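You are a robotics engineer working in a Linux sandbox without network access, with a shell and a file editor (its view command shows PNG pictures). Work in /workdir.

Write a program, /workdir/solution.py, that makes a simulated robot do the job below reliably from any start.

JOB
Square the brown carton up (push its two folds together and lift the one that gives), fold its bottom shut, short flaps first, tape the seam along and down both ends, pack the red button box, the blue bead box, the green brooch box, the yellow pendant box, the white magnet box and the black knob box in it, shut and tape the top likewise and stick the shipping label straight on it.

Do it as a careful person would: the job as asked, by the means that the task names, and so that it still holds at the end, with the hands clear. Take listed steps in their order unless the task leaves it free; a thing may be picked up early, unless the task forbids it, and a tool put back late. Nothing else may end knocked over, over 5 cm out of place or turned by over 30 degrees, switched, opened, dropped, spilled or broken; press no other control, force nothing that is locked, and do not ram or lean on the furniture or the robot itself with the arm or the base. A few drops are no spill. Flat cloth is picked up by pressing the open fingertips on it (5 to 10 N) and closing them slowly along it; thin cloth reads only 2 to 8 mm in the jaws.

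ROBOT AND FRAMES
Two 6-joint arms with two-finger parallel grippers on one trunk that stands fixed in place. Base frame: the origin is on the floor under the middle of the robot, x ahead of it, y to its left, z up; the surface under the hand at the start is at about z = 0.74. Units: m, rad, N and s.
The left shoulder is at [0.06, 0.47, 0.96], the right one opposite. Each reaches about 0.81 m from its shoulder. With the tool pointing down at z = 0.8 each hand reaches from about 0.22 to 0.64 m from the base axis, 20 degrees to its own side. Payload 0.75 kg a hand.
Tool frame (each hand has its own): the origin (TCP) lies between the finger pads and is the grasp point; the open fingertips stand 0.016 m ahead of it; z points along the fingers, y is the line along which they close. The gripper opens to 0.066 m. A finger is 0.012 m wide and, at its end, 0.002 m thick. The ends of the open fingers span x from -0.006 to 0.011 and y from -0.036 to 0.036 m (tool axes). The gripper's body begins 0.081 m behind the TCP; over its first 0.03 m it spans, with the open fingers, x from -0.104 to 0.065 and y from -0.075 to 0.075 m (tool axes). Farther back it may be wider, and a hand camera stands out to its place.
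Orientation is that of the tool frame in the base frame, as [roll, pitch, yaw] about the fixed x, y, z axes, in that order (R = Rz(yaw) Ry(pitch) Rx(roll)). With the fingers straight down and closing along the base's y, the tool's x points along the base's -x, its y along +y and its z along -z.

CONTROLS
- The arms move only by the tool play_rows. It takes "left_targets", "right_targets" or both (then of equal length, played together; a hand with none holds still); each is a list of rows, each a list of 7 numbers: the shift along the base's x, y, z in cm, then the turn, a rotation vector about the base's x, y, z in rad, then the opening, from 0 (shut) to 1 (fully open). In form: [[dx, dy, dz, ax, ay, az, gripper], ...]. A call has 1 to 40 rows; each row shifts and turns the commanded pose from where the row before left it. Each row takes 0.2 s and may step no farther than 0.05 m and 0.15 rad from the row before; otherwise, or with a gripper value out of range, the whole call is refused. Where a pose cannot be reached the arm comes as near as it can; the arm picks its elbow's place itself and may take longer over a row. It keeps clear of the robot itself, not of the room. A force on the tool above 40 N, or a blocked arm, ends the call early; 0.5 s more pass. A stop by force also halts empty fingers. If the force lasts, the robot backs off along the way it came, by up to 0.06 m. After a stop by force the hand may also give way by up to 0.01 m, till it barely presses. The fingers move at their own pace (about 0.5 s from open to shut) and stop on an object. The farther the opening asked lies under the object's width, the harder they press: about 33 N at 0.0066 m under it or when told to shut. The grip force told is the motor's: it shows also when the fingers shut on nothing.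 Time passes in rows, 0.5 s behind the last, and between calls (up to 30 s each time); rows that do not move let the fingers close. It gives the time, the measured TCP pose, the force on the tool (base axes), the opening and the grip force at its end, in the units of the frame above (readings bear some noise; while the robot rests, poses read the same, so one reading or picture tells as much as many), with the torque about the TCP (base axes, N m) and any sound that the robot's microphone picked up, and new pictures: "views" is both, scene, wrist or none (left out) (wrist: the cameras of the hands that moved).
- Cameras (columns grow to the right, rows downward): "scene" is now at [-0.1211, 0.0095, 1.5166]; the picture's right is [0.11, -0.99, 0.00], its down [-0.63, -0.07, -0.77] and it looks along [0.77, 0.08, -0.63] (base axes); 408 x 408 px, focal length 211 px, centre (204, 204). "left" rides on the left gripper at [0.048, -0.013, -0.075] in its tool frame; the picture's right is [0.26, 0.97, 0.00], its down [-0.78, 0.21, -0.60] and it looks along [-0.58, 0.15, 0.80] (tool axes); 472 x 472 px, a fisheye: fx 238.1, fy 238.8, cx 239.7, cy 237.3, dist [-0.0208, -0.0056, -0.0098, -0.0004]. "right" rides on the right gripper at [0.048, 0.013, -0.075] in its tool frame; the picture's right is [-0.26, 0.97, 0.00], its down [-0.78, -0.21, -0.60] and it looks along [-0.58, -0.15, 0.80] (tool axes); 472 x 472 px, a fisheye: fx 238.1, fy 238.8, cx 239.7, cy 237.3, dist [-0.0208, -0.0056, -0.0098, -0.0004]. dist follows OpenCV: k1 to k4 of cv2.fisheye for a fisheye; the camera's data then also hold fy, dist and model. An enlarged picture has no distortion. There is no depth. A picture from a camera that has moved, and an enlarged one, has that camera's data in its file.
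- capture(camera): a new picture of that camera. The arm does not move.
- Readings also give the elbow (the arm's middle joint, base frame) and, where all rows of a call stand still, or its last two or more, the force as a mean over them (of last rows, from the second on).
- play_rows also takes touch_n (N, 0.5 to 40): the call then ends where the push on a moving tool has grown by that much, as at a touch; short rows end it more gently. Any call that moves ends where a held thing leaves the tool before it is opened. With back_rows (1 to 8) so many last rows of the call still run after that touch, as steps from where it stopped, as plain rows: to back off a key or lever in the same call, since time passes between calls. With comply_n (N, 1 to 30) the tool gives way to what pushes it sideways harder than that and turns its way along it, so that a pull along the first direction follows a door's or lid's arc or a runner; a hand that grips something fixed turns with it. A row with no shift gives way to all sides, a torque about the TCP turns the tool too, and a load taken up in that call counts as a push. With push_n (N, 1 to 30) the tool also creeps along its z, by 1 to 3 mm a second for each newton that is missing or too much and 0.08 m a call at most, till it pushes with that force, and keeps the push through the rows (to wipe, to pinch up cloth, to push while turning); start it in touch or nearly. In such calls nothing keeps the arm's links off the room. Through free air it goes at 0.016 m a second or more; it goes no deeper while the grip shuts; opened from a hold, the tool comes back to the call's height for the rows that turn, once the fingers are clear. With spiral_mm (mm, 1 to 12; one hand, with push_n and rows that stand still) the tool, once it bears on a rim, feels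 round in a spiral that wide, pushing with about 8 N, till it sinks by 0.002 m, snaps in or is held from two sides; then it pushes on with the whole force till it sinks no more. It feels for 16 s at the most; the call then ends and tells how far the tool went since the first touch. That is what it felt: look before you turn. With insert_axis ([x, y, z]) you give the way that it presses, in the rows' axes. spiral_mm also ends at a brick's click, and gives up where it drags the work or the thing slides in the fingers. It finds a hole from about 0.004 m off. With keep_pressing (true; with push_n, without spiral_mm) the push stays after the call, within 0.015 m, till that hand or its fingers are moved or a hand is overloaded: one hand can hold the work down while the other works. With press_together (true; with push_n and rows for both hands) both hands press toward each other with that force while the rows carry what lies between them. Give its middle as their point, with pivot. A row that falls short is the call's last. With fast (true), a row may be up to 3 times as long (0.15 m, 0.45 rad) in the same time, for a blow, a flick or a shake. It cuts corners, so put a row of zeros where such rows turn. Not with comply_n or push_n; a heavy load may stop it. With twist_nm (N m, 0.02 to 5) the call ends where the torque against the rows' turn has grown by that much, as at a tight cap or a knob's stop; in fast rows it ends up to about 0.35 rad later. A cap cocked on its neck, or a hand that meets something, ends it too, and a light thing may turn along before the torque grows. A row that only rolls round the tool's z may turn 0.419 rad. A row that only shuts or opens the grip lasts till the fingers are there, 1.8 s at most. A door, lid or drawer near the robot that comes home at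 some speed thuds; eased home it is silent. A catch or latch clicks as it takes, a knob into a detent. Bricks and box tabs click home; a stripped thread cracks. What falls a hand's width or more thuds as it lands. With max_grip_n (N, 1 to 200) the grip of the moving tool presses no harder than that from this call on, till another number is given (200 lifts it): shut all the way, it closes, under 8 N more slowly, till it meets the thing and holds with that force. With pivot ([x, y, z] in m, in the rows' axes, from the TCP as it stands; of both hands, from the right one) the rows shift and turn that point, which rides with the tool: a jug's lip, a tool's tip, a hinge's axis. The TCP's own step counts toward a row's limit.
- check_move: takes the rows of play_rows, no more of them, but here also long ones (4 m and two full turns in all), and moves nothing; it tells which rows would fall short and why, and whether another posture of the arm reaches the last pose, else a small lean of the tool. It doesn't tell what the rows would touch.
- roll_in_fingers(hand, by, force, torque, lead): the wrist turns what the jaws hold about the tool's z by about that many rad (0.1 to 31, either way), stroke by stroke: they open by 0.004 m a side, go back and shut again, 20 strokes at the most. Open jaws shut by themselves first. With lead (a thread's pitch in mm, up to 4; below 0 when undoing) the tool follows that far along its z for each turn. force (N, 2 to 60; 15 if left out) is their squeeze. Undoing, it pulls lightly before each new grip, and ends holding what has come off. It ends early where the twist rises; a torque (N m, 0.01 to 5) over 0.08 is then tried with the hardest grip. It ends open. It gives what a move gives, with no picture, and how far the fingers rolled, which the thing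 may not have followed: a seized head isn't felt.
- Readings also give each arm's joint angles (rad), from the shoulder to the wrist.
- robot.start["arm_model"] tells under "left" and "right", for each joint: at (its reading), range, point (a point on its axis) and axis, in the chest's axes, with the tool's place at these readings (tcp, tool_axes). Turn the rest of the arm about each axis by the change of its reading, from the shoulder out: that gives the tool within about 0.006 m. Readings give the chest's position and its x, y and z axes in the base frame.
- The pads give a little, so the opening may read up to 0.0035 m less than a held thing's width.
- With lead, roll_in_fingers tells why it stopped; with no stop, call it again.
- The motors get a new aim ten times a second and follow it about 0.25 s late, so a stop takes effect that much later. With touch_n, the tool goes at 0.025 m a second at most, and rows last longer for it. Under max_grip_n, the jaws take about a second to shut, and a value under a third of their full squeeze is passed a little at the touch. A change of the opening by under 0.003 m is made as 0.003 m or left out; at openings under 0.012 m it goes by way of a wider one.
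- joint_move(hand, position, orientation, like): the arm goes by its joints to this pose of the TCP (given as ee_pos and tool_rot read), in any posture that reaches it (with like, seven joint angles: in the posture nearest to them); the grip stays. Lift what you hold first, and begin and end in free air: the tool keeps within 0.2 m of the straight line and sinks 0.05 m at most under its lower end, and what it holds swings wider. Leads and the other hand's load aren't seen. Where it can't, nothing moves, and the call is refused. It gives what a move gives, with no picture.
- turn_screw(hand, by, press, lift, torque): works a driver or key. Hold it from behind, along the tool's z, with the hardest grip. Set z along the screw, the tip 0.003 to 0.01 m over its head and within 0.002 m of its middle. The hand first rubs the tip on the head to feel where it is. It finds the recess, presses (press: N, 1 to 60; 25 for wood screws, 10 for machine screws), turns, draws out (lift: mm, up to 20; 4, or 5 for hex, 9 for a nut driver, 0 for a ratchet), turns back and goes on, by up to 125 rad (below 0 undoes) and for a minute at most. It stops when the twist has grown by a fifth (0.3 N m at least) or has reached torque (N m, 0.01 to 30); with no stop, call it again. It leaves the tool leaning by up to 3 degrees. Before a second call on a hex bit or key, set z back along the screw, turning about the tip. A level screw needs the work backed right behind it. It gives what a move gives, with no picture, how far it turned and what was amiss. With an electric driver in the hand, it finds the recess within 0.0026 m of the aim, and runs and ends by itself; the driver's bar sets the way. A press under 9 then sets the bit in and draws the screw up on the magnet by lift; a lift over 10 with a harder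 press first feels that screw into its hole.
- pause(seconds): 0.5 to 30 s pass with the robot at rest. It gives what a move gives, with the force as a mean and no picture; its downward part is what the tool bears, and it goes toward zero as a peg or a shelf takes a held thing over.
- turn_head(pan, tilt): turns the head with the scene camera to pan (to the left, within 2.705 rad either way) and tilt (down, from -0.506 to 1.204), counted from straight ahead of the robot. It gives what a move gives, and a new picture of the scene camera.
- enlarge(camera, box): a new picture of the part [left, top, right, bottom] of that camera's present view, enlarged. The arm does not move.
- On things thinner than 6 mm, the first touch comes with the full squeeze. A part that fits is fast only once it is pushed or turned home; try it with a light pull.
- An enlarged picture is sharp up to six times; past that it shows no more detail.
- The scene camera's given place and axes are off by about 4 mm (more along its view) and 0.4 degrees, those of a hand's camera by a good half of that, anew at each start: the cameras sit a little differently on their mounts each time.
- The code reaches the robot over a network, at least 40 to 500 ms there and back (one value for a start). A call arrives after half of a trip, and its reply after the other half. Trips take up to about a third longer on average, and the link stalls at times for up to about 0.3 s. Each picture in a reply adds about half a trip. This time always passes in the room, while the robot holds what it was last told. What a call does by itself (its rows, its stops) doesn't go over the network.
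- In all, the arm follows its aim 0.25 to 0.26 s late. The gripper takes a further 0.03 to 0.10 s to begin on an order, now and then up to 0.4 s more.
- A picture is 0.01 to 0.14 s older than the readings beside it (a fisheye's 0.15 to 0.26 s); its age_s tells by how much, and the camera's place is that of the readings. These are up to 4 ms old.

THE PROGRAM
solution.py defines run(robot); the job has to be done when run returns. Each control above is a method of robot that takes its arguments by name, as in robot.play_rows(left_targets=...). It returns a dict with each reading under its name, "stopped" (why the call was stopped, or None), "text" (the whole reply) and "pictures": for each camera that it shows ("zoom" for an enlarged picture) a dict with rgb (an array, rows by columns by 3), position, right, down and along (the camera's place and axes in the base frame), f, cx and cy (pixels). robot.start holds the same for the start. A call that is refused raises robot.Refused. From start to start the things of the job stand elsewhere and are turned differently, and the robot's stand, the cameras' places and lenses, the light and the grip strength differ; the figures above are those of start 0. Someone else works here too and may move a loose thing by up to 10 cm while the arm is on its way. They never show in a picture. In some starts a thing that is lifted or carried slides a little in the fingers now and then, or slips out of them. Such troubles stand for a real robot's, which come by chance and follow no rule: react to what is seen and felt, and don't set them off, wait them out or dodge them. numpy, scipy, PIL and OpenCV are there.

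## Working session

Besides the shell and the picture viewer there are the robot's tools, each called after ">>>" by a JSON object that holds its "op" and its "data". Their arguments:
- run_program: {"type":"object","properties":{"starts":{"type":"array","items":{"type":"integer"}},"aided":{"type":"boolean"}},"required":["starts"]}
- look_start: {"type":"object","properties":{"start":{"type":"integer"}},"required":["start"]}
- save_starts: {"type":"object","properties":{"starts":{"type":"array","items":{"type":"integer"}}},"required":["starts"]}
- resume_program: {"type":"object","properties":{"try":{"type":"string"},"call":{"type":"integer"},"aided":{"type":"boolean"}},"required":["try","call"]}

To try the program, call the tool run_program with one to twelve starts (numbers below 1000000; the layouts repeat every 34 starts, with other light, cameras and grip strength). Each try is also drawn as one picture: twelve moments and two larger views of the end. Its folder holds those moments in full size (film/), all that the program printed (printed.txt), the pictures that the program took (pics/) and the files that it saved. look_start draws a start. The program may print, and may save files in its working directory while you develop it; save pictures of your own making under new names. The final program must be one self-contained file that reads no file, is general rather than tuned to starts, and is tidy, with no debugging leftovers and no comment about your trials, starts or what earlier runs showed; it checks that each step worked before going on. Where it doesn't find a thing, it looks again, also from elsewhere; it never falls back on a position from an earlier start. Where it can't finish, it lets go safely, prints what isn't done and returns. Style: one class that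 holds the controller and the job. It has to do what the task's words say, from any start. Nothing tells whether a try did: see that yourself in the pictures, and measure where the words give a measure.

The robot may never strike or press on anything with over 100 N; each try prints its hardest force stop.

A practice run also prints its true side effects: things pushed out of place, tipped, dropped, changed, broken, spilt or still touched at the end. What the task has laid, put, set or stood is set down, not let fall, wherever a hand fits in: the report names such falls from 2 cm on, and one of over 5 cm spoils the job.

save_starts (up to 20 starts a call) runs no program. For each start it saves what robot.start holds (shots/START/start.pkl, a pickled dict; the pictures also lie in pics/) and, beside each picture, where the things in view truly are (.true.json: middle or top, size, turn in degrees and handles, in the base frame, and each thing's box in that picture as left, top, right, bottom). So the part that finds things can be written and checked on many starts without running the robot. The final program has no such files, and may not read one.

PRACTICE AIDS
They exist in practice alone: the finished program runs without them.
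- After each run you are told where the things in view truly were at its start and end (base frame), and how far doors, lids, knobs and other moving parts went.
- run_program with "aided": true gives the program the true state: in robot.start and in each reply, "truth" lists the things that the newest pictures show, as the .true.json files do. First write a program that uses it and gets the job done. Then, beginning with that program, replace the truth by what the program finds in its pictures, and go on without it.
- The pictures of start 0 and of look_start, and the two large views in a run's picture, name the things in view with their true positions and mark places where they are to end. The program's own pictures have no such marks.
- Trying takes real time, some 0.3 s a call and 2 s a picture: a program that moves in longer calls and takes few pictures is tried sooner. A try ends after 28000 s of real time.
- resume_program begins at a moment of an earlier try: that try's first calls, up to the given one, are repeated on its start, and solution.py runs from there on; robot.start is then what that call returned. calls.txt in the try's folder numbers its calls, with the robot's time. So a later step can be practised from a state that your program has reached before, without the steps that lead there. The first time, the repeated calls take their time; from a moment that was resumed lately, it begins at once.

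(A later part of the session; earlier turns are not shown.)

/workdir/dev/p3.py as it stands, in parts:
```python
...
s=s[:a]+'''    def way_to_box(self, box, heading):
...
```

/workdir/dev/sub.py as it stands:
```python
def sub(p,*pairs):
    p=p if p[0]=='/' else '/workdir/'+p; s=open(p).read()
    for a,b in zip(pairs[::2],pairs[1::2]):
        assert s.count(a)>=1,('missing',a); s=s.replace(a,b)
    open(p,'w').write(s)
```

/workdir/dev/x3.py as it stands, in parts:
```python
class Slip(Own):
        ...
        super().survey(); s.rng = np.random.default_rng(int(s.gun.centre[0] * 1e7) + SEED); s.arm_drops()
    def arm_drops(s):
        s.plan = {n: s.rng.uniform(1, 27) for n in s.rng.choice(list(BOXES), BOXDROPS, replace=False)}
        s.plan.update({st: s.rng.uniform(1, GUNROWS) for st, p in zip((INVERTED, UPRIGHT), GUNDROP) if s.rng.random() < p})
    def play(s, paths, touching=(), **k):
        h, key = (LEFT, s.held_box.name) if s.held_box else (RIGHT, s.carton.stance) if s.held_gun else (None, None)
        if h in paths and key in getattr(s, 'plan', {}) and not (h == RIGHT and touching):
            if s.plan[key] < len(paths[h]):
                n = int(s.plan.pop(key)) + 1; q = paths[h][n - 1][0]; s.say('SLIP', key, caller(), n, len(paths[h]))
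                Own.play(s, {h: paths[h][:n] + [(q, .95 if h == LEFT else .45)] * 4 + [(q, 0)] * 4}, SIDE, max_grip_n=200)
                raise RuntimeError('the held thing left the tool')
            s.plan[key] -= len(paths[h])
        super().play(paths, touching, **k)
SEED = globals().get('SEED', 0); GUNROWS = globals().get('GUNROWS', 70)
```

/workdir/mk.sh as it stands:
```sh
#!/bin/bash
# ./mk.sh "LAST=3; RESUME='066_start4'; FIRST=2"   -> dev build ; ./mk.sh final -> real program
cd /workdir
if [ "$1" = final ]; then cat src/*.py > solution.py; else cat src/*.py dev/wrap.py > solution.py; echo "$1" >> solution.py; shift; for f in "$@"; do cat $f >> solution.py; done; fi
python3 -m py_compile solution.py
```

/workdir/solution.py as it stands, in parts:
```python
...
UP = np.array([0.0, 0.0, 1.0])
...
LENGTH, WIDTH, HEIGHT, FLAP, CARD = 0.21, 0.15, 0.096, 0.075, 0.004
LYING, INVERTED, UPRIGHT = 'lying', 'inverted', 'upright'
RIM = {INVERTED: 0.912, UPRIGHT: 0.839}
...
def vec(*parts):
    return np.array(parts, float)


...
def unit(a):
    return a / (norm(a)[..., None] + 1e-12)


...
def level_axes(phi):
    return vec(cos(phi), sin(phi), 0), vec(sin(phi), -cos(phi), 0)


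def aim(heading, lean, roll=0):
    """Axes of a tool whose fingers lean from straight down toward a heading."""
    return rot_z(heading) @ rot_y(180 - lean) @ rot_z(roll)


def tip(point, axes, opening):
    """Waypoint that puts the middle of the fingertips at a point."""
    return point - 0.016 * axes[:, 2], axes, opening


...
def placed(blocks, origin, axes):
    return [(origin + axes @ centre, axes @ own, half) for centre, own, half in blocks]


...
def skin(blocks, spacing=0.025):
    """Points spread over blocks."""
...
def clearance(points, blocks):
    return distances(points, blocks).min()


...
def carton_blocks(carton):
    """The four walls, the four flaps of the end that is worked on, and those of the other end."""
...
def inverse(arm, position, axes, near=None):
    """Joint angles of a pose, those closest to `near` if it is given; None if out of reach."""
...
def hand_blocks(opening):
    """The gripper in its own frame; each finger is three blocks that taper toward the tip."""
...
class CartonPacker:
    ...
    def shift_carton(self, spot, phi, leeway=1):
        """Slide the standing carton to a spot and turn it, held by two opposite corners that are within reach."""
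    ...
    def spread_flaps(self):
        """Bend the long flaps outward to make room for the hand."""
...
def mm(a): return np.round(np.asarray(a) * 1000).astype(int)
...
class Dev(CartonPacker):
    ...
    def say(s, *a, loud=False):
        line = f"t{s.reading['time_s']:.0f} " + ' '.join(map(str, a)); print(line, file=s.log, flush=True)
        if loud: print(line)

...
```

```bash
cd /workdir && python3 - <<'E'
import sys; sys.path.insert(0,'dev')
from sub import sub
sub('dev/x3.py',"else .45)","else .55)","    def arm_drops(s):","""    def spread_flaps(s):
        super().spread_flaps()
        if s.rng.random() < SHOVE:
            s.say('SHOVE'); s.shift_carton(s.packing_spot + vec(s.rng.uniform(0.02, 0.07), s.rng.uniform(-0.05, -0.02), 0), 90 + s.rng.uniform(-15, 15))
    def arm_drops(s):""","SEED = globals","SHOVE = globals().get('SHOVE', 0); SEED = globals")
from solution import *
for stance,flaps in ((UPRIGHT,[-35,0,-35,0]),(UPRIGHT,[0,0,0,0]),(UPRIGHT,[-14,56,0,0]),(INVERTED,[0]*4)):
  for phi in (70,90,110):
    c=SimpleNamespace(stance=stance,centre=vec(.38,.05,0),phi=phi,theta=90,flaps=flaps); out=[]
    for lean in (25,35,45,55):
      for diagonal in (1,):
        def fingers(off,lift=0):
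            u,v=level_axes(phi); middle=c.centre+(RIM[stance]-.032+lift)*UP
            corner=(LENGTH/2+lift)*u+WIDTH/2*diagonal*v+(off-.033)*unit(u+diagonal*v)
            return [tip(middle+s*corner,aim(phi+90+90*s-45*diagonal,lean),1) for s in (1,-1)]
        g=[min(clearance(skin(placed(hand_blocks(1),*w[:2]),.004),carton_blocks(c)[4:8]) for w in fingers(*a)) for a in ((0,),(.03,),(.04,.04))]
        arms=[SimpleNamespace(side=k,shoulder=vec(.06,.47*k,.96)) for k in (1,-1)]
        q=[inverse(a,*w[:2]) for a,w in zip(arms,fingers(0))]
        out.append(f"{lean}:{mm(g)} q5 {[x is not None and round(float(x[4]),2) for x in q]}")
    print(stance,flaps,phi,*out)
E
```

```text
upright [-35, 0, -35, 0] 70 25:[0 0 4] q5 [1.58, 0.67] 35:[ 0  0 11] q5 [1.77, 0.58] 45:[ 0 10 19] q5 [False, 0.59] 55:[ 0 17 21] q5 [False, 0.72]
upright [-35, 0, -35, 0] 90 25:[0 0 4] q5 [1.24, 0.47] 35:[ 0  0 11] q5 [1.33, 0.25] 45:[ 0 10 19] q5 [1.43, 0.26] 55:[ 0 17 21] q5 [1.55, 0.51]
upright [-35, 0, -35, 0] 110 25:[0 0 4] q5 [0.94, 0.47] 35:[ 0  0 11] q5 [0.99, 0.22] 45:[ 0 10 19] q5 [1.07, 0.21] 55:[ 0 17 21] q5 [1.18, 0.48]
upright [0, 0, 0, 0] 70 25:[ 0  9 27] q5 [1.58, 0.67] 35:[ 0 16 28] q5 [1.77, 0.58] 45:[ 0 20 29] q5 [False, 0.59] 55:[ 2 23 30] q5 [False, 0.72]
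upright [0, 0, 0, 0] 90 25:[ 0  9 27] q5 [1.24, 0.47] 35:[ 0 16 28] q5 [1.33, 0.25] 45:[ 0 20 29] q5 [1.43, 0.26] 55:[ 2 23 30] q5 [1.55, 0.51]
upright [0, 0, 0, 0] 110 25:[ 0  9 27] q5 [0.94, 0.47] 35:[ 0 16 28] q5 [0.99, 0.22] 45:[ 0 20 29] q5 [1.07, 0.21] 55:[ 2 23 30] q5 [1.18, 0.48]
upright [-14, 56, 0, 0] 70 25:[ 0  0 18] q5 [1.58, 0.67] 35:[ 0 14 25] q5 [1.77, 0.58] 45:[ 0 20 26] q5 [False, 0.59] 55:[ 2 23 27] q5 [False, 0.72]
upright [-14, 56, 0, 0] 90 25:[ 0  0 18] q5 [1.24, 0.47] 35:[ 0 14 25] q5 [1.33, 0.25] 45:[ 0 20 26] q5 [1.43, 0.26] 55:[ 2 23 27] q5 [1.55, 0.51]
upright [-14, 56, 0, 0] 110 25:[ 0  0 18] q5 [0.94, 0.47] 35:[ 0 14 25] q5 [0.99, 0.22] 45:[ 0 20 26] q5 [1.07, 0.21] 55:[ 2 23 27] q5 [1.18, 0.48]
inverted [0, 0, 0, 0] 70 25:[ 0  9 27] q5 [1.75, 0.84] 35:[ 0 16 28] q5 [1.95, 0.71] 45:[ 0 20 29] q5 [False, 0.66] 55:[ 2 23 30] q5 [False, 0.72]
inverted [0, 0, 0, 0] 90 25:[ 0  9 27] q5 [1.39, 0.66] 35:[ 0 16 28] q5 [1.47, 0.41] 45:[ 0 20 29] q5 [1.55, 0.25] 55:[ 2 23 30] q5 [1.64, 0.35]
inverted [0, 0, 0, 0] 110 25:[ 0  9 27] q5 [1.11, 0.66] 35:[ 0 16 28] q5 [1.13, 0.4] 45:[ 0 20 29] q5 [1.18, 0.19] 55:[ 2 23 30] q5 [1.26, 0.3]
```

```bash
cd /workdir && ./mk.sh "CLASS='Slip'; BOXDROPS=2; GUNDROP=(0.25,0.8); SHOVE=0.4; GUNROWS=110; LIMIT=7200" dev/x3.py
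```

```text
(no output)
```

>>> {"op": "run_program", "data": {"starts": [36,40,41,45,46,49,51,52], "aided": true}}

```text
start 36: the program ran to its end; ended at 1146 s after 390 calls; force stops 0; side effects: tape gun is still touched; picture: runs/087_start36/film.png
truly, at the start (base frame, m): brown carton middle [0.409, 0.036, 0.742], turned -67.0 degrees; red button box middle [0.307, 0.333, 0.769], turned -86.0 degrees; brown carton inside top [0.37, 0.019, 0.818], turned -67.0 degrees; blue bead box middle [0.309, 0.239, 0.769], turned -93.0 degrees; green brooch box middle [0.397, 0.334, 0.769], turned -88.0 degrees; yellow pendant box middle [0.399, 0.24, 0.769], turned -86.0 degrees; white magnet box middle [0.487, 0.336, 0.769], turned -93.0 degrees; black knob box middle [0.489, 0.242, 0.769], turned -88.0 degrees; shipping label middle [0.413, -0.472, 0.827], turned -87.0 degrees; brown carton back bottom flap middle [0.389, -0.136, 0.751], turned to 0.0 degrees (shut 90.0, open 0.0); brown carton front bottom flap middle [0.33, 0.002, 0.742], turned to 0.0 degrees (shut 90.0, open 0.0); brown carton left bottom flap middle [0.321, 0.031, 0.748], turned to 0.0 degrees (shut 90.0, open 0.0); brown carton back wall middle [0.468, -0.102, 0.751], turned to 178.0 degrees (shut 90.0, open 0.0); brown carton left wall middle [0.397, 0.064, 0.748], turned to 2.0 degrees (shut 90.0, open 0.0); brown carton back top flap middle [0.548, -0.067, 0.751], turned to 0.0 degrees (shut 90.0, open 0.0); brown carton front top flap middle [0.488, 0.07, 0.742], turned to 0.0 degrees (shut 90.0, open 0.0)
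truly, at the end (base frame, m): brown carton middle [0.362, -0.056, 0.864], turned -28.0 degrees; red button box middle [0.307, 0.333, 0.769], turned -86.0 degrees; brown carton inside top [0.398, 0.012, 0.906], turned -28.0 degrees; blue bead box middle [0.309, 0.239, 0.769], turned -93.0 degrees; green brooch box middle [0.397, 0.334, 0.769], turned -88.0 degrees; yellow pendant box middle [0.399, 0.24, 0.769], turned -86.0 degrees; white magnet box middle [0.487, 0.336, 0.769], turned -93.0 degrees; black knob box middle [0.489, 0.242, 0.769], turned -88.0 degrees; shipping label middle [0.413, -0.472, 0.827], turned -87.0 degrees; red tape gun middle [0.305, -0.25, 0.793], turned 146.0 degrees; brown carton front bottom flap middle [0.38, -0.022, 0.912], turned to 90.3 degrees (shut 90.0, open 0.0); brown carton right bottom flap middle [0.46, -0.021, 0.908], turned to 90.0 degrees (shut 90.0, open 0.0); brown carton back wall middle [0.436, 0.079, 0.864], turned to 90.9 degrees (shut 90.0, open 0.0); order board middle [0.398, 0.287, 0.746], turned -89.0 degrees; brown carton back bottom flap middle [0.418, 0.045, 0.912], turned to 90.3 degrees (shut 90.0, open 0.0); brown carton left bottom flap middle [0.338, 0.043, 0.908], turned to 90.0 degrees (shut 90.0, open 0.0)
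truly, parts that move: brown carton back bottom flap turns from 90 (shut) to 0 (open) degrees: 0 at the start, -1.6 to 90.3 on the way, 90.3 at the end; brown carton front bottom flap turns from 90 (shut) to 0 (open) degrees: 0 at the start, 0 to 90.3 on the way, 90.3 at the end; brown carton left bottom flap turns from 90 (shut) to 0 (open) degrees: 0 at the start, 0 to 110.7 on the way, 90 at the end; brown carton back wall turns from 90 (shut) to 0 (open) degrees: 178 at the start, 45 to 178 on the way, 90.9 at the end; brown carton left wall turns from 90 (shut) to 0 (open) degrees: 2 at the start, 2 to 135 on the way, 89.1 at the end; brown carton back top flap turns from 90 (shut) to 0 (open) degrees: 0 at the start, -0.2 to 1.4 on the way, -0.2 at the end; brown carton front top flap turns from 90 (shut) to 0 (open) degrees: 0 at the start, -0.2 to 3.4 on the way, 0.3 at the end; brown carton left top flap turns from 90 (shut) to 0 (open) degrees: 0 at the start, 0 to 0.1 on the way, 0.1 at the end
t573 RETRY the held thing left the tool ['lay_tape:1591', 'move:851']
t723 RETRY the tape gun has slipped out and cannot be found ['lay_tape:1559', 'fetch_gun:1428']
t909 RETRY the tape gun has slipped out and cannot be found ['lay_tape:1559', 'fetch_gun:1428']
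t1097 RETRY the tape gun has slipped out and cannot be found ['lay_tape:1559', 'fetch_gun:1428']
t1146 FAILED 7 RuntimeError('the tape gun has slipped out and cannot be found') ['lay_tape:1559', 'fetch_gun:1428', 'recover_gun:1469', 'find_fallen:2072'] inv [399  11] phi152 th89 f[90 90 66 90] tilt[1 1 0] age49

start 40: the program ran to its end; ended at 1239 s after 674 calls; force stops 1, the hardest at 40 N; side effects: tape gun is still touched; picture: runs/087_start40/film.png
truly, at the start (base frame, m): red button box middle [0.396, 0.338, 0.769], turned -82.0 degrees; brown carton inside top [0.406, 0.065, 0.818], turned -103.0 degrees; blue bead box middle [0.404, 0.244, 0.769], turned -89.0 degrees; green brooch box middle [0.485, 0.346, 0.769], turned -84.0 degrees; yellow pendant box middle [0.494, 0.252, 0.769], turned -82.0 degrees; white magnet box middle [0.575, 0.354, 0.769], turned -89.0 degrees; black knob box middle [0.583, 0.26, 0.769], turned -84.0 degrees; shipping label middle [0.483, -0.435, 0.827], turned -91.0 degrees; brown carton back bottom flap middle [0.329, -0.071, 0.751], turned to 0.0 degrees (shut 90.0, open 0.0); brown carton back wall middle [0.413, -0.09, 0.751], turned to 178.0 degrees (shut 90.0, open 0.0); brown carton front bottom flap middle [0.363, 0.075, 0.742], turned to 0.0 degrees (shut 90.0, open 0.0); brown carton left bottom flap middle [0.374, 0.104, 0.748], turned to 0.0 degrees (shut 90.0, open 0.0); brown carton back top flap middle [0.497, -0.11, 0.751], turned to 0.0 degrees (shut 90.0, open 0.0); brown carton left wall middle [0.454, 0.085, 0.748], turned to 2.0 degrees (shut 90.0, open 0.0); brown carton front top flap middle [0.531, 0.036, 0.742], turned to 0.0 degrees (shut 90.0, open 0.0); brown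 carton left top flap middle [0.534, 0.066, 0.748], turned to 0.0 degrees (shut 90.0, open 0.0)
truly, at the end (base frame, m): brown carton middle [0.446, 0.069, 0.79], turned -27.0 degrees; black knob box middle [0.481, 0.006, 0.798], turned -24.0 degrees; shipping label middle [0.483, -0.435, 0.827], turned -91.0 degrees; red tape gun middle [0.501, -0.236, 1.047], turned 70.0 degrees; order board middle [0.49, 0.305, 0.746], turned -87.0 degrees; brown carton front top flap middle [0.429, 0.035, 0.838], turned to 90.3 degrees (shut 90.0, open 0.0); brown carton left top flap middle [0.351, 0.032, 0.834], turned to 90.0 degrees (shut 90.0, open 0.0); brown carton left wall middle [0.317, 0.048, 0.79], turned to 88.8 degrees (shut 90.0, open 0.0); brown carton right top flap middle [0.473, -0.033, 0.834], turned to 90.0 degrees (shut 90.0, open 0.0); brown carton back top flap middle [0.396, -0.035, 0.838], turned to 90.3 degrees (shut 90.0, open 0.0); brown carton right wall middle [0.507, -0.05, 0.79], turned to 88.8 degrees (shut 90.0, open 0.0); brown carton back wall middle [0.378, -0.069, 0.79], turned to 91.2 degrees (shut 90.0, open 0.0); label feeder middle [0.509, -0.435, 0.789], turned -91.0 degrees; tape board middle [0.489, -0.363, 0.746], turned -91.0 degrees
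truly, parts that move: brown carton back bottom flap turns from 90 (shut) to 0 (open) degrees: 0 at the start, -1.6 to 90.3 on the way, 90 at the end; brown carton back wall turns from 90 (shut) to 0 (open) degrees: 178 at the start, 45 to 178 on the way, 91.2 at the end; brown carton front bottom flap turns from 90 (shut) to 0 (open) degrees: 0 at the start, 0 to 90.3 on the way, 90 at the end; brown carton left bottom flap turns from 90 (shut) to 0 (open) degrees: 0 at the start, 0 to 106.4 on the way, 89.7 at the end; brown carton back top flap turns from 90 (shut) to 0 (open) degrees: 0 at the start, -63.7 to 90.3 on the way, 90.3 at the end; brown carton left wall turns from 90 (shut) to 0 (open) degrees: 2 at the start, 2 to 135 on the way, 88.8 at the end; brown carton front top flap turns from 90 (shut) to 0 (open) degrees: 0 at the start, -71.7 to 90.3 on the way, 90.3 at the end; brown carton left top flap turns from 90 (shut) to 0 (open) degrees: 0 at the start, 0 to 103.9 on the way, 90 at the end
t631 RETRY the held thing left the tool ['pack_box:1779', 'stow_box:1762']
t672 RETRY the hand cannot get at the red button box ['pick_box:1682', 'approach:1059']
The red button box slipped into the carton and lies there as it fell.
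t793 RETRY the held thing left the tool ['pack_box:1779', 'stow_box:1759']
t850 RETRY the yellow pendant box is not in the hand ['pack_box:1777', 'fetch_box:1747']
t1159 RETRY the held thing left the tool ['lay_tape:1587', 'arrive:864']
t1167 STOP free_hands:1878/move stopped in row 6 (right hand): the arm was blocked; the commanded pose is now the measured one
t1168 STOP free_hands:1878/move stopped in row 4 (right hand): the force on the tool passed its limit at 40 N (the readings are from after the stop); the commanded pose is now the me
t1183 RETRY the tape gun does not show in the hand ['lay_tape:1560', 'settle_gun:1499']
t1204 RETRY the tape gun does not show in the hand ['lay_tape:1560', 'settle_gun:1499']
t1225 RETRY the tape gun does not show in the hand ['lay_tape:1560', 'settle_gun:1499']
t1239 FAILED 21 RuntimeError('the tape gun does not show in the hand') ['lay_tape:1560', 'settle_gun:1499', 'find_held_gun:2079', 'find_held_gun:1112'] upr [412   0] phi153 th91 f[90 90 90 90] tilt[1 1 1] age15

start 41: the program ran to its end; ended at 832 s after 400 calls; force stops 0; side effects: tape gun is still touched; picture: runs/087_start41/film.png
truly, at the start (base frame, m): brown carton middle [0.381, 0.035, 0.742], turned -79.0 degrees; red button box middle [0.33, 0.325, 0.769], turned -87.0 degrees; brown carton inside top [0.34, 0.027, 0.818], turned -79.0 degrees; blue bead box middle [0.33, 0.231, 0.769], turned -94.0 degrees; green brooch box middle [0.42, 0.325, 0.769], turned -89.0 degrees; yellow pendant box middle [0.42, 0.231, 0.769], turned -87.0 degrees; white magnet box middle [0.51, 0.325, 0.769], turned -94.0 degrees; black knob box middle [0.51, 0.231, 0.769], turned -89.0 degrees; shipping label middle [0.449, -0.467, 0.827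], turned -92.0 degrees; brown carton left wall middle [0.376, 0.065, 0.748], turned to 2.0 degrees (shut 90.0, open 0.0); brown carton left bottom flap middle [0.295, 0.049, 0.748], turned to 0.0 degrees (shut 90.0, open 0.0); brown carton front bottom flap middle [0.297, 0.019, 0.742], turned to 0.0 degrees (shut 90.0, open 0.0); brown carton back wall middle [0.41, -0.112, 0.751], turned to 178.0 degrees (shut 90.0, open 0.0); brown carton back bottom flap middle [0.325, -0.128, 0.751], turned to 0.0 degrees (shut 90.0, open 0.0); brown carton left top flap middle [0.457, 0.081, 0.748], turned to 0.0 degrees (shut 90.0, open 0.0); brown carton front top flap middle [0.466, 0.052, 0.742], turned to 0.0 degrees (shut 90.0, open 0.0)
truly, at the end (base frame, m): brown carton middle [0.358, -0.079, 0.864], turned -30.0 degrees; red button box middle [0.33, 0.325, 0.769], turned -87.0 degrees; brown carton inside top [0.397, -0.013, 0.906], turned -30.0 degrees; blue bead box middle [0.33, 0.231, 0.769], turned -94.0 degrees; green brooch box middle [0.42, 0.325, 0.769], turned -89.0 degrees; yellow pendant box middle [0.42, 0.231, 0.769], turned -87.0 degrees; white magnet box middle [0.51, 0.325, 0.769], turned -94.0 degrees; black knob box middle [0.51, 0.231, 0.769], turned -89.0 degrees; shipping label middle [0.449, -0.467, 0.827], turned -92.0 degrees; red tape gun middle [0.492, -0.278, 1.047], turned 66.0 degrees; order board middle [0.42, 0.278, 0.746], turned -90.0 degrees; brown carton back wall middle [0.437, 0.053, 0.864], turned to 90.7 degrees (shut 90.0, open 0.0); brown carton left bottom flap middle [0.338, 0.021, 0.908], turned to 90.0 degrees (shut 90.0, open 0.0); brown carton back bottom flap middle [0.418, 0.02, 0.912], turned to 90.3 degrees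 (shut 90.0, open 0.0); brown carton left wall middle [0.305, 0.04, 0.864], turned to 89.3 degrees (shut 90.0, open 0.0); brown carton right bottom flap middle [0.457, -0.048, 0.908], turned to 90.0 degrees (shut 90.0, open 0.0)
truly, parts that move: brown carton left wall turns from 90 (shut) to 0 (open) degrees: 2 at the start, 2 to 135 on the way, 89.3 at the end; brown carton left bottom flap turns from 90 (shut) to 0 (open) degrees: 0 at the start, 0 to 108.2 on the way, 90 at the end; brown carton front bottom flap turns from 90 (shut) to 0 (open) degrees: 0 at the start, -0.7 to 90.3 on the way, 90.2 at the end; brown carton back wall turns from 90 (shut) to 0 (open) degrees: 178 at the start, 45 to 178 on the way, 90.7 at the end; brown carton back bottom flap turns from 90 (shut) to 0 (open) degrees: 0 at the start, -1.6 to 90.3 on the way, 90.3 at the end; brown carton left top flap turns from 90 (shut) to 0 (open) degrees: 0 at the start, 0 to 0 on the way, 0 at the end; brown carton front top flap turns from 90 (shut) to 0 (open) degrees: 0 at the start, -0.3 to 3 on the way, 1 at the end; brown carton back top flap turns from 90 (shut) to 0 (open) degrees: 0 at the start, -0.8 to 0.2 on the way, -0 at the end
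t450 RETRY the tape does not cover the seam and both ends ['lay_tape:1598']
t572 RETRY the tape does not cover the seam and both ends ['lay_tape:1598']
t693 RETRY the tape does not cover the seam and both ends ['lay_tape:1598']
t818 RETRY the tape does not cover the seam and both ends ['lay_tape:1598']
t832 FAILED 7 RuntimeError('the tape does not cover the seam and both ends') ['lay_tape:1598'] inv [398 -13] phi150 th89 f[90 90 90 90] tilt[1 1 0] age15

start 45: the program ran to its end; ended at 573 s after 282 calls; force stops 0; side effects: tape gun is still touched; picture: runs/087_start45/film.png
truly, at the start (base frame, m): brown carton middle [0.41, 0.029, 0.742], turned -92.0 degrees; red button box middle [0.451, 0.433, 0.769], turned 179.0 degrees; brown carton inside top [0.367, 0.031, 0.818], turned -92.0 degrees; blue bead box middle [0.357, 0.44, 0.769], turned 172.0 degrees; green brooch box middle [0.445, 0.344, 0.769], turned 177.0 degrees; yellow pendant box middle [0.351, 0.35, 0.769], turned 179.0 degrees; white magnet box middle [0.439, 0.254, 0.769], turned 172.0 degrees; black knob box middle [0.345, 0.26, 0.769], turned 177.0 degrees; shipping label middle [0.45, -0.476, 0.827], turned -84.0 degrees; brown carton front bottom flap middle [0.323, 0.033, 0.742], turned to 0.0 degrees (shut 90.0, open 0.0); brown carton left bottom flap middle [0.328, 0.063, 0.748], turned to 0.0 degrees (shut 90.0, open 0.0); brown carton back bottom flap middle [0.317, -0.117, 0.751], turned to 0.0 degrees (shut 90.0, open 0.0); brown carton left wall middle [0.411, 0.06, 0.748], turned to 2.0 degrees (shut 90.0, open 0.0); brown carton back wall middle [0.403, -0.12, 0.751], turned to 178.0 degrees (shut 90.0, open 0.0); brown carton front top flap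 middle [0.496, 0.026, 0.742], turned to 0.0 degrees (shut 90.0, open 0.0); brown carton left top flap middle [0.493, 0.056, 0.748], turned to 0.0 degrees (shut 90.0, open 0.0)
truly, at the end (base frame, m): brown carton middle [0.365, -0.066, 0.864], turned -29.0 degrees; red button box middle [0.451, 0.433, 0.769], turned 179.0 degrees; brown carton inside top [0.402, 0.001, 0.906], turned -29.0 degrees; blue bead box middle [0.357, 0.44, 0.769], turned 172.0 degrees; green brooch box middle [0.445, 0.344, 0.769], turned 177.0 degrees; yellow pendant box middle [0.351, 0.35, 0.769], turned 179.0 degrees; white magnet box middle [0.439, 0.254, 0.769], turned 172.0 degrees; black knob box middle [0.345, 0.26, 0.769], turned 177.0 degrees; shipping label middle [0.45, -0.476, 0.827], turned -84.0 degrees; red tape gun middle [0.496, -0.287, 1.06], turned 65.0 degrees; brown carton back wall middle [0.442, 0.066, 0.864], turned to 91.0 degrees (shut 90.0, open 0.0); order board middle [0.398, 0.347, 0.746], turned 176.0 degrees; brown carton back bottom flap middle [0.424, 0.033, 0.912], turned to 90.3 degrees (shut 90.0, open 0.0); brown carton left bottom flap middle [0.343, 0.033, 0.908], turned to 90.0 degrees (shut 90.0, open 0.0); brown carton left wall middle [0.311, 0.053, 0.864], turned to 89.0 degrees (shut 90.0, open 0.0); brown carton right bottom flap middle [0.464, -0.033, 0.908], turned to 90.0 degrees (shut 90.0, open 0.0)
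truly, parts that move: brown carton front bottom flap turns from 90 (shut) to 0 (open) degrees: 0 at the start, 0 to 90.3 on the way, 90.3 at the end; brown carton left bottom flap turns from 90 (shut) to 0 (open) degrees: 0 at the start, 0 to 107.8 on the way, 90 at the end; brown carton back bottom flap turns from 90 (shut) to 0 (open) degrees: 0 at the start, -1.7 to 90.3 on the way, 90.3 at the end; brown carton left wall turns from 90 (shut) to 0 (open) degrees: 2 at the start, 2 to 135 on the way, 89 at the end; brown carton back wall turns from 90 (shut) to 0 (open) degrees: 178 at the start, 45 to 178 on the way, 91 at the end; brown carton front top flap turns from 90 (shut) to 0 (open) degrees: 0 at the start, -0.1 to 1 on the way, 1 at the end; brown carton left top flap turns from 90 (shut) to 0 (open) degrees: 0 at the start, 0 to 0 on the way, 0 at the end; brown carton back top flap turns from 90 (shut) to 0 (open) degrees: 0 at the start, -0.3 to 0.8 on the way, -0.3 at the end
t379 RETRY the tape does not cover the seam and both ends ['lay_tape:1598']
t497 RETRY the tape does not cover the seam and both ends ['lay_tape:1598']
t525 RETRY the tape gun does not show in the hand ['lay_tape:1560', 'settle_gun:1499']
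t558 RETRY the tape gun does not show in the hand ['lay_tape:1560', 'settle_gun:1499']
t573 FAILED 7 RuntimeError('the tape gun does not show in the hand') ['lay_tape:1560', 'settle_gun:1499', 'find_held_gun:2079', 'find_held_gun:1112'] inv [403   0] phi150 th89 f[20 90 90 90] tilt[1 1 0] age15

start 46: the program ran to its end; ended at 1112 s after 529 calls; force stops 0; side effects: knob box was dropped, not set down; picture: runs/087_start46/film.png
truly, at the start (base frame, m): red button box middle [0.466, 0.54, 0.769], turned 180.0 degrees; brown carton inside top [0.423, 0.1, 0.818], turned -90.0 degrees; blue bead box middle [0.373, 0.546, 0.769], turned 172.0 degrees; green brooch box middle [0.461, 0.45, 0.769], turned 178.0 degrees; yellow pendant box middle [0.367, 0.456, 0.769], turned 180.0 degrees; white magnet box middle [0.455, 0.36, 0.769], turned 172.0 degrees; black knob box middle [0.362, 0.366, 0.769], turned 178.0 degrees; shipping label middle [0.5, -0.407, 0.827], turned -90.0 degrees; brown carton back bottom flap middle [0.379, -0.05, 0.751], turned to 0.0 degrees (shut 90.0, open 0.0); brown carton front bottom flap middle [0.379, 0.1, 0.742], turned to 0.0 degrees (shut 90.0, open 0.0); brown carton left bottom flap middle [0.383, 0.13, 0.748], turned to 0.0 degrees (shut 90.0, open 0.0); brown carton back wall middle [0.466, -0.05, 0.751], turned to 178.0 degrees (shut 90.0, open 0.0); brown carton left wall middle [0.465, 0.13, 0.748], turned to 2.0 degrees (shut 90.0, open 0.0); brown carton back top flap middle [0.552, -0.05, 0.751], turned to 0.0 degrees (shut 90.0, open 0.0); brown carton front top flap middle [0.552, 0.1, 0.742], turned to 0.0 degrees (shut 90.0, open 0.0); brown carton left top flap middle [0.548, 0.13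, 0.748], turned to 0.0 degrees (shut 90.0, open 0.0)
truly, at the end (base frame, m): brown carton middle [0.429, 0.057, 0.79], turned -93.0 degrees; red button box middle [0.384, 0.128, 0.765], turned 174.0 degrees; brown carton inside top [0.353, 0.061, 0.748], turned -93.0 degrees; blue bead box middle [0.384, -0.007, 0.765], turned 84.0 degrees; green brooch box middle [0.383, 0.057, 0.761], turned 179.0 degrees; yellow pendant box middle [0.315, 0.128, 0.764], turned 86.0 degrees; white magnet box middle [0.31, 0.0, 0.764], turned 82.0 degrees; black knob box middle [0.311, 0.06, 0.771], turned -93.0 degrees; shipping label middle [0.5, -0.407, 0.827], turned -90.0 degrees; brown carton left top flap middle [0.355, 0.136, 0.852], turned to 62.5 degrees (shut 90.0, open 0.0); brown carton right top flap middle [0.347, -0.043, 0.873], turned to -0.0 degrees (shut 90.0, open 0.0); brown carton left wall middle [0.358, 0.17, 0.79], turned to 91.5 degrees (shut 90.0, open 0.0); brown carton front top flap middle [0.435, 0.057, 0.876], turned to -9.3 degrees (shut 90.0, open 0.0); red tape gun middle [0.504, -0.26, 0.781], turned 0.0 degrees; brown carton back top flap middle [0.254, 0.071, 0.869], turned to -34.3 degrees (shut 90.0, open 0.0); brown carton right wall middle [0.347, -0.043, 0.79], turned to 91.5 degrees (shut 90.0, open 0.0)
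truly, parts that move: brown carton back bottom flap turns from 90 (shut) to 0 (open) degrees: 0 at the start, -1.7 to 90.3 on the way, 90.2 at the end; brown carton front bottom flap turns from 90 (shut) to 0 (open) degrees: 0 at the start, -1.5 to 90.3 on the way, 89.8 at the end; brown carton left bottom flap turns from 90 (shut) to 0 (open) degrees: 0 at the start, 0 to 104.8 on the way, 89.7 at the end; brown carton back wall turns from 90 (shut) to 0 (open) degrees: 178 at the start, 45 to 178 on the way, 88.5 at the end; brown carton left wall turns from 90 (shut) to 0 (open) degrees: 2 at the start, 2 to 135 on the way, 91.5 at the end; brown carton back top flap turns from 90 (shut) to 0 (open) degrees: 0 at the start, -72.9 to 1.3 on the way, -34.3 at the end; brown carton front top flap turns from 90 (shut) to 0 (open) degrees: 0 at the start, -69.9 to 3.2 on the way, -9.3 at the end; brown carton left top flap turns from 90 (shut) to 0 (open) degrees: 0 at the start, -0.5 to 112 on the way, 62.5 at the end
t635 RETRY the held thing left the tool ['pack_box:1779', 'stow_box:1759']
t728 RETRY the held thing left the tool ['pack_box:1779', 'stow_box:1759']
t793 RETRY the hand cannot get at the black knob box ['pick_box:1682', 'approach:1059']
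The black knob box slipped into the carton and lies there as it fell.
t913 RETRY the left hand does not get over the near flap ['fold_flaps:1317']
t984 RETRY the left hand missed the flap ['fold_flaps:1319', 'pinch_card:1261']
t1041 RETRY the left hand missed the flap ['fold_flaps:1319', 'pinch_card:1261']
t1096 RETRY the left hand missed the flap ['fold_flaps:1319', 'pinch_card:1261']
t1112 FAILED 18 RuntimeError('the left hand missed the flap') ['fold_flaps:1319', 'pinch_card:1261'] upr [353  63] phi87 th88 f[-35  87  -1   0] tilt[1 1 3] age16

start 49: the program ran to its end; ended at 687 s after 480 calls; force stops 0; side effects: none; picture: runs/087_start49/film.png
truly, at the start (base frame, m): brown carton middle [0.42, 0.195, 0.742], turned -104.0 degrees; red button box middle [0.373, 0.4, 0.769], turned 2.0 degrees; brown carton inside top [0.379, 0.206, 0.818], turned -104.0 degrees; blue bead box middle [0.467, 0.4, 0.769], turned -5.0 degrees; green brooch box middle [0.373, 0.49, 0.769], turned 0.0 degrees; yellow pendant box middle [0.467, 0.49, 0.769], turned 2.0 degrees; white magnet box middle [0.374, 0.58, 0.769], turned -5.0 degrees; black knob box middle [0.468, 0.58, 0.769], turned 0.0 degrees; shipping label middle [0.479, -0.375, 0.827], turned -88.0 degrees; brown carton back bottom flap middle [0.299, 0.071, 0.751], turned to 0.0 degrees (shut 90.0, open 0.0); brown carton back wall middle [0.383, 0.05, 0.751], turned to 178.0 degrees (shut 90.0, open 0.0); order board middle [0.42, 0.49, 0.746], turned -1.0 degrees; brown carton back top flap middle [0.467, 0.029, 0.751], turned to 0.0 degrees (shut 90.0, open 0.0); brown carton front bottom flap middle [0.336, 0.217, 0.742], turned to 0.0 degrees (shut 90.0, open 0.0); brown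 carton left bottom flap middle [0.348, 0.245, 0.748], turned to 0.0 degrees (shut 90.0, open 0.0); brown carton left wall middle [0.428, 0.224, 0.748], turned to 2.0 degrees (shut 90.0, open 0.0)
truly, at the end (base frame, m): red button box middle [0.373, 0.4, 0.769], turned 2.0 degrees; brown carton inside top [0.353, 0.066, 0.818], turned -86.0 degrees; blue bead box middle [0.467, 0.4, 0.769], turned -5.0 degrees; green brooch box middle [0.373, 0.49, 0.769], turned 0.0 degrees; yellow pendant box middle [0.467, 0.49, 0.769], turned 2.0 degrees; white magnet box middle [0.374, 0.58, 0.769], turned -5.0 degrees; black knob box middle [0.468, 0.58, 0.769], turned 0.0 degrees; shipping label middle [0.479, -0.381, 0.827], turned -88.0 degrees; red tape gun middle [0.477, -0.234, 0.781], turned 2.0 degrees; label feeder middle [0.505, -0.38, 0.789], turned -88.0 degrees; tape board middle [0.483, -0.32, 0.746], turned -86.0 degrees; brown carton right bottom flap middle [0.325, -0.116, 0.744], turned to -0.0 degrees (shut 90.0, open 0.0); brown carton back bottom flap middle [0.319, -0.086, 0.751], turned to 0.0 degrees (shut 90.0, open 0.0); brown carton back wall middle [0.405, -0.08, 0.751], turned to 178.0 degrees (shut 90.0, open 0.0); brown carton left wall middle [0.393, 0.099, 0.748], turned to 2.0 degrees (shut 90.0, open 0.0); brown carton left bottom flap middle [0.31, 0.094, 0.748], turned to 0.0 degrees (shut 90.0, open 0.0)
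truly, parts that move: brown carton back bottom flap turns from 90 (shut) to 0 (open) degrees: 0 at the start, 0 to 0 on the way, 0 at the end; brown carton back wall turns from 90 (shut) to 0 (open) degrees: 178 at the start, 178 to 178 on the way, 178 at the end; brown carton back top flap turns from 90 (shut) to 0 (open) degrees: 0 at the start, -0.3 to 0 on the way, -0.3 at the end; brown carton front bottom flap turns from 90 (shut) to 0 (open) degrees: 0 at the start, 0 to 0 on the way, 0 at the end; brown carton left bottom flap turns from 90 (shut) to 0 (open) degrees: 0 at the start, 0 to 0 on the way, 0 at the end; brown carton left wall turns from 90 (shut) to 0 (open) degrees: 2 at the start, 2 to 2 on the way, 2 at the end; brown carton left top flap turns from 90 (shut) to 0 (open) degrees: 0 at the start, 0 to 0 on the way, 0 at the end; brown carton front top flap turns from 90 (shut) to 0 (open) degrees: 0 at the start, 0 to 0.1 on the way, 0 at the end
t95 AGAIN white magnet box 1
t230 RETRY the carton does not open ['square_up:1220']
t381 RETRY the carton does not open ['square_up:1220']
t530 RETRY the carton does not open ['square_up:1220']
t673 RETRY the carton does not open ['square_up:1220']
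t687 FAILED 2 RuntimeError('the carton does not open') ['square_up:1220'] lyi [400  -6] phi94 th2 f[0 0 0 0] tilt[1 0 1] age14

start 51: the program ran to its end; ended at 1056 s after 541 calls; force stops 3, the hardest at 50 N; side effects: tape gun is still touched; button box was dropped, not set down; picture: runs/087_start51/film.png
truly, at the start (base frame, m): brown carton middle [0.385, 0.132, 0.742], turned -87.0 degrees; red button box middle [0.359, 0.423, 0.769], turned -87.0 degrees; brown carton inside top [0.343, 0.13, 0.818], turned -87.0 degrees; blue bead box middle [0.359, 0.329, 0.769], turned -94.0 degrees; green brooch box middle [0.449, 0.423, 0.769], turned -89.0 degrees; yellow pendant box middle [0.449, 0.329, 0.769], turned -87.0 degrees; white magnet box middle [0.539, 0.423, 0.769], turned -94.0 degrees; black knob box middle [0.539, 0.329, 0.769], turned -89.0 degrees; shipping label middle [0.427, -0.361, 0.827], turned -91.0 degrees; brown carton back wall middle [0.392, -0.018, 0.751], turned to 178.0 degrees (shut 90.0, open 0.0); brown carton back bottom flap middle [0.305, -0.022, 0.751], turned to 0.0 degrees (shut 90.0, open 0.0); brown carton back top flap middle [0.478, -0.014, 0.751], turned to 0.0 degrees (shut 90.0, open 0.0); brown carton front bottom flap middle [0.299, 0.128, 0.742], turned to 0.0 degrees (shut 90.0, open 0.0); brown carton left wall middle [0.383, 0.162, 0.748], turned to 2.0 degrees (shut 90.0, open 0.0); brown carton left bottom flap middle [0.301, 0.158, 0.748], turned to 0.0 degrees (shut 90.0, open 0.0); brown carton front top flap middle [0.471, 0.136, 0.742], turned to 0.0 degrees (shut 90.0, open 0.0)
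truly, at the end (base frame, m): brown carton middle [0.459, 0.086, 0.79], turned -38.0 degrees; blue bead box middle [0.488, 0.002, 0.764], turned -129.0 degrees; green brooch box middle [0.435, 0.04, 0.795], turned -123.0 degrees; black knob box middle [0.39, -0.011, 0.76], turned -127.0 degrees; shipping label middle [0.428, -0.362, 0.827], turned -91.0 degrees; red tape gun middle [0.522, -0.177, 1.046], turned 54.0 degrees; brown carton front top flap middle [0.442, 0.065, 0.865], turned to 44.9 degrees (shut 90.0, open 0.0); brown carton left top flap middle [0.359, 0.068, 0.836], turned to 87.5 degrees (shut 90.0, open 0.0); order board middle [0.449, 0.376, 0.746], turned -90.0 degrees; brown carton left wall middle [0.329, 0.091, 0.79], turned to 88.9 degrees (shut 90.0, open 0.0); brown carton back top flap middle [0.384, -0.014, 0.863], turned to 49.4 degrees (shut 90.0, open 0.0); brown carton right top flap middle [0.466, -0.018, 0.836], turned to 87.7 degrees (shut 90.0, open 0.0); label feeder middle [0.454, -0.362, 0.789], turned -91.0 degrees; brown carton right wall middle [0.496, -0.041, 0.79], turned to 88.9 degrees (shut 90.0, open 0.0); tape board middle [0.433, -0.29, 0.746], turned -91.0 degrees; brown carton back wall middle [0.366, -0.036, 0.79], turned to 91.1 degrees (shut 90.0, open 0.0)
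truly, parts that move: brown carton back wall turns from 90 (shut) to 0 (open) degrees: 178 at the start, 45 to 178 on the way, 91.1 at the end; brown carton back bottom flap turns from 90 (shut) to 0 (open) degrees: 0 at the start, -1.6 to 90.3 on the way, 90 at the end; brown carton back top flap turns from 90 (shut) to 0 (open) degrees: 0 at the start, -66.5 to 88.5 on the way, 49.4 at the end; brown carton front bottom flap turns from 90 (shut) to 0 (open) degrees: 0 at the start, 0 to 90.3 on the way, 90 at the end; brown carton left wall turns from 90 (shut) to 0 (open) degrees: 2 at the start, 2 to 135 on the way, 88.9 at the end; brown carton left bottom flap turns from 90 (shut) to 0 (open) degrees: 0 at the start, 0 to 109.7 on the way, 89.7 at the end; brown carton front top flap turns from 90 (shut) to 0 (open) degrees: 0 at the start, -77 to 90.3 on the way, 44.9 at the end; brown carton left top flap turns from 90 (shut) to 0 (open) degrees: 0 at the start, 0 to 109.7 on the way, 87.5 at the end
t134 STOP crack_open:1177/push stopped in row 3 (left hand): the force on the tool passed its limit at 43 N (the readings are from after the stop); the commanded pose is now the mea
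t542 RETRY the held thing left the tool ['pack_box:1779', 'stow_box:1759']
t679 RETRY the held thing left the tool ['pack_box:1777', 'fetch_box:1747']
t873 RETRY the held thing left the tool ['lay_tape:1560', 'settle_gun:1507']
t988 RETRY the right hand cannot reach [ 0.41 -0.22  0.95] ['lay_tape:1559', 'fetch_gun:1428']
t1017 STOP return_gun:1523/travel stopped in row 37 (right hand): the force on the tool passed its limit at 48 N (the readings are from after the stop); the commanded pose is now the m
t1017 RETRY stopped in row 37 (right hand): the force on the tool passed its limit at 48 N (the readin ['lay_tape:1559', 'fetch_gun:1426']
t1042 STOP return_gun:1523/travel stopped in row 37 (right hand): the force on the tool passed its limit at 50 N (the readings are from after the stop); the commanded pose is now the m
t1042 RETRY stopped in row 37 (right hand): the force on the tool passed its limit at 50 N (the readin ['lay_tape:1559', 'fetch_gun:1426']
t1056 FAILED 21 RuntimeError('stopped in row 37 (right hand): the force on the tool passed its limit at 50 N (the readings are from after the stop); the commanded pose is now the measured one') ['lay_tape:1559', 'fetch_gun:1426', 'return_gun:1523', 'travel:935'] upr [412  25] phi142 th91 f[46 85 46 88] tilt[0 1 1] age14

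start 52: the program ran to its end; ended at 540 s after 278 calls; force stops 0; side effects: none; picture: runs/087_start52/film.png
truly, at the start (base frame, m): brown carton middle [0.39, -0.022, 0.742], turned -69.0 degrees; red button box middle [0.359, 0.305, 0.769], turned -88.0 degrees; brown carton inside top [0.351, -0.037, 0.818], turned -69.0 degrees; blue bead box middle [0.357, 0.211, 0.769], turned -95.0 degrees; green brooch box middle [0.449, 0.304, 0.769], turned -90.0 degrees; yellow pendant box middle [0.447, 0.21, 0.769], turned -88.0 degrees; white magnet box middle [0.538, 0.302, 0.769], turned -95.0 degrees; black knob box middle [0.537, 0.208, 0.769], turned -90.0 degrees; shipping label middle [0.449, -0.525, 0.827], turned -85.0 degrees; brown carton front bottom flap middle [0.31, -0.053, 0.742], turned to 0.0 degrees (shut 90.0, open 0.0); brown carton back bottom flap middle [0.363, -0.193, 0.751], turned to 0.0 degrees (shut 90.0, open 0.0); brown carton left bottom flap middle [0.302, -0.023, 0.748], turned to 0.0 degrees (shut 90.0, open 0.0); brown carton back wall middle [0.443, -0.162, 0.751], turned to 178.0 degrees (shut 90.0, open 0.0); brown carton left wall middle [0.38, 0.006, 0.748], turned to 2.0 degrees (shut 90.0, open 0.0); order board middle [0.448, 0.257, 0.746], turned -91.0 degrees; brown carton front top flap middle [0.471, 0.008, 0.742], turned to 0.0 degrees (shut 90.0, open 0.0)
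truly, at the end (base frame, m): brown carton middle [0.461, 0.032, 0.817], turned -139.0 degrees; red button box middle [0.359, 0.305, 0.769], turned -88.0 degrees; brown carton inside top [0.419, 0.098, 0.777], turned -139.0 degrees; blue bead box middle [0.357, 0.211, 0.769], turned -95.0 degrees; green brooch box middle [0.449, 0.304, 0.769], turned -90.0 degrees; yellow pendant box middle [0.447, 0.21, 0.769], turned -87.0 degrees; white magnet box middle [0.538, 0.302, 0.769], turned -95.0 degrees; black knob box middle [0.537, 0.208, 0.769], turned -90.0 degrees; shipping label middle [0.449, -0.525, 0.827], turned -85.0 degrees; brown carton left top flap middle [0.469, 0.141, 0.926], turned to 1.3 degrees (shut 90.0, open 0.0); brown carton back top flap middle [0.329, 0.144, 0.896], turned to -26.8 degrees (shut 90.0, open 0.0); brown carton left wall middle [0.487, 0.157, 0.847], turned to 89.2 degrees (shut 90.0, open 0.0); brown carton back wall middle [0.358, 0.147, 0.817], turned to 90.8 degrees (shut 90.0, open 0.0); red tape gun middle [0.445, -0.379, 0.781], turned 6.0 degrees; brown carton left bottom flap middle [0.469, 0.141, 0.793], turned to 89.9 degrees (shut 90.0, open 0.0); order board middle [0.448, 0.257, 0.746], turned -91.0 degrees
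truly, parts that move: brown carton front bottom flap turns from 90 (shut) to 0 (open) degrees: 0 at the start, -0.2 to 90.3 on the way, 90.2 at the end; brown carton back bottom flap turns from 90 (shut) to 0 (open) degrees: 0 at the start, -1.7 to 90.3 on the way, 90.2 at the end; brown carton left bottom flap turns from 90 (shut) to 0 (open) degrees: 0 at the start, 0 to 109 on the way, 89.9 at the end; brown carton back wall turns from 90 (shut) to 0 (open) degrees: 178 at the start, 45 to 178 on the way, 90.8 at the end; brown carton left wall turns from 90 (shut) to 0 (open) degrees: 2 at the start, 2 to 135 on the way, 89.2 at the end; brown carton front top flap turns from 90 (shut) to 0 (open) degrees: 0 at the start, -73.7 to 1.8 on the way, -26.3 at the end; brown carton back top flap turns from 90 (shut) to 0 (open) degrees: 0 at the start, -72.7 to 1.3 on the way, -26.8 at the end; brown carton left top flap turns from 90 (shut) to 0 (open) degrees: 0 at the start, 0 to 2.5 on the way, 1.3 at the end
t454 RETRY the carton does not go to its place ['spread_flaps:2121', 'shift_carton:1389']
t512 RETRY the right hand cannot reach [ 0.48 -0.09  0.82] ['spread_flaps:2121', 'shift_carton:1384']
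t540 FAILED 11 RuntimeError('the carton cannot be found') ['seek_carton:2051', 'seek_carton:1095'] upr [404  82] phi43 th91 f[-27   1 -38   0] tilt[14 14 57] age0
```

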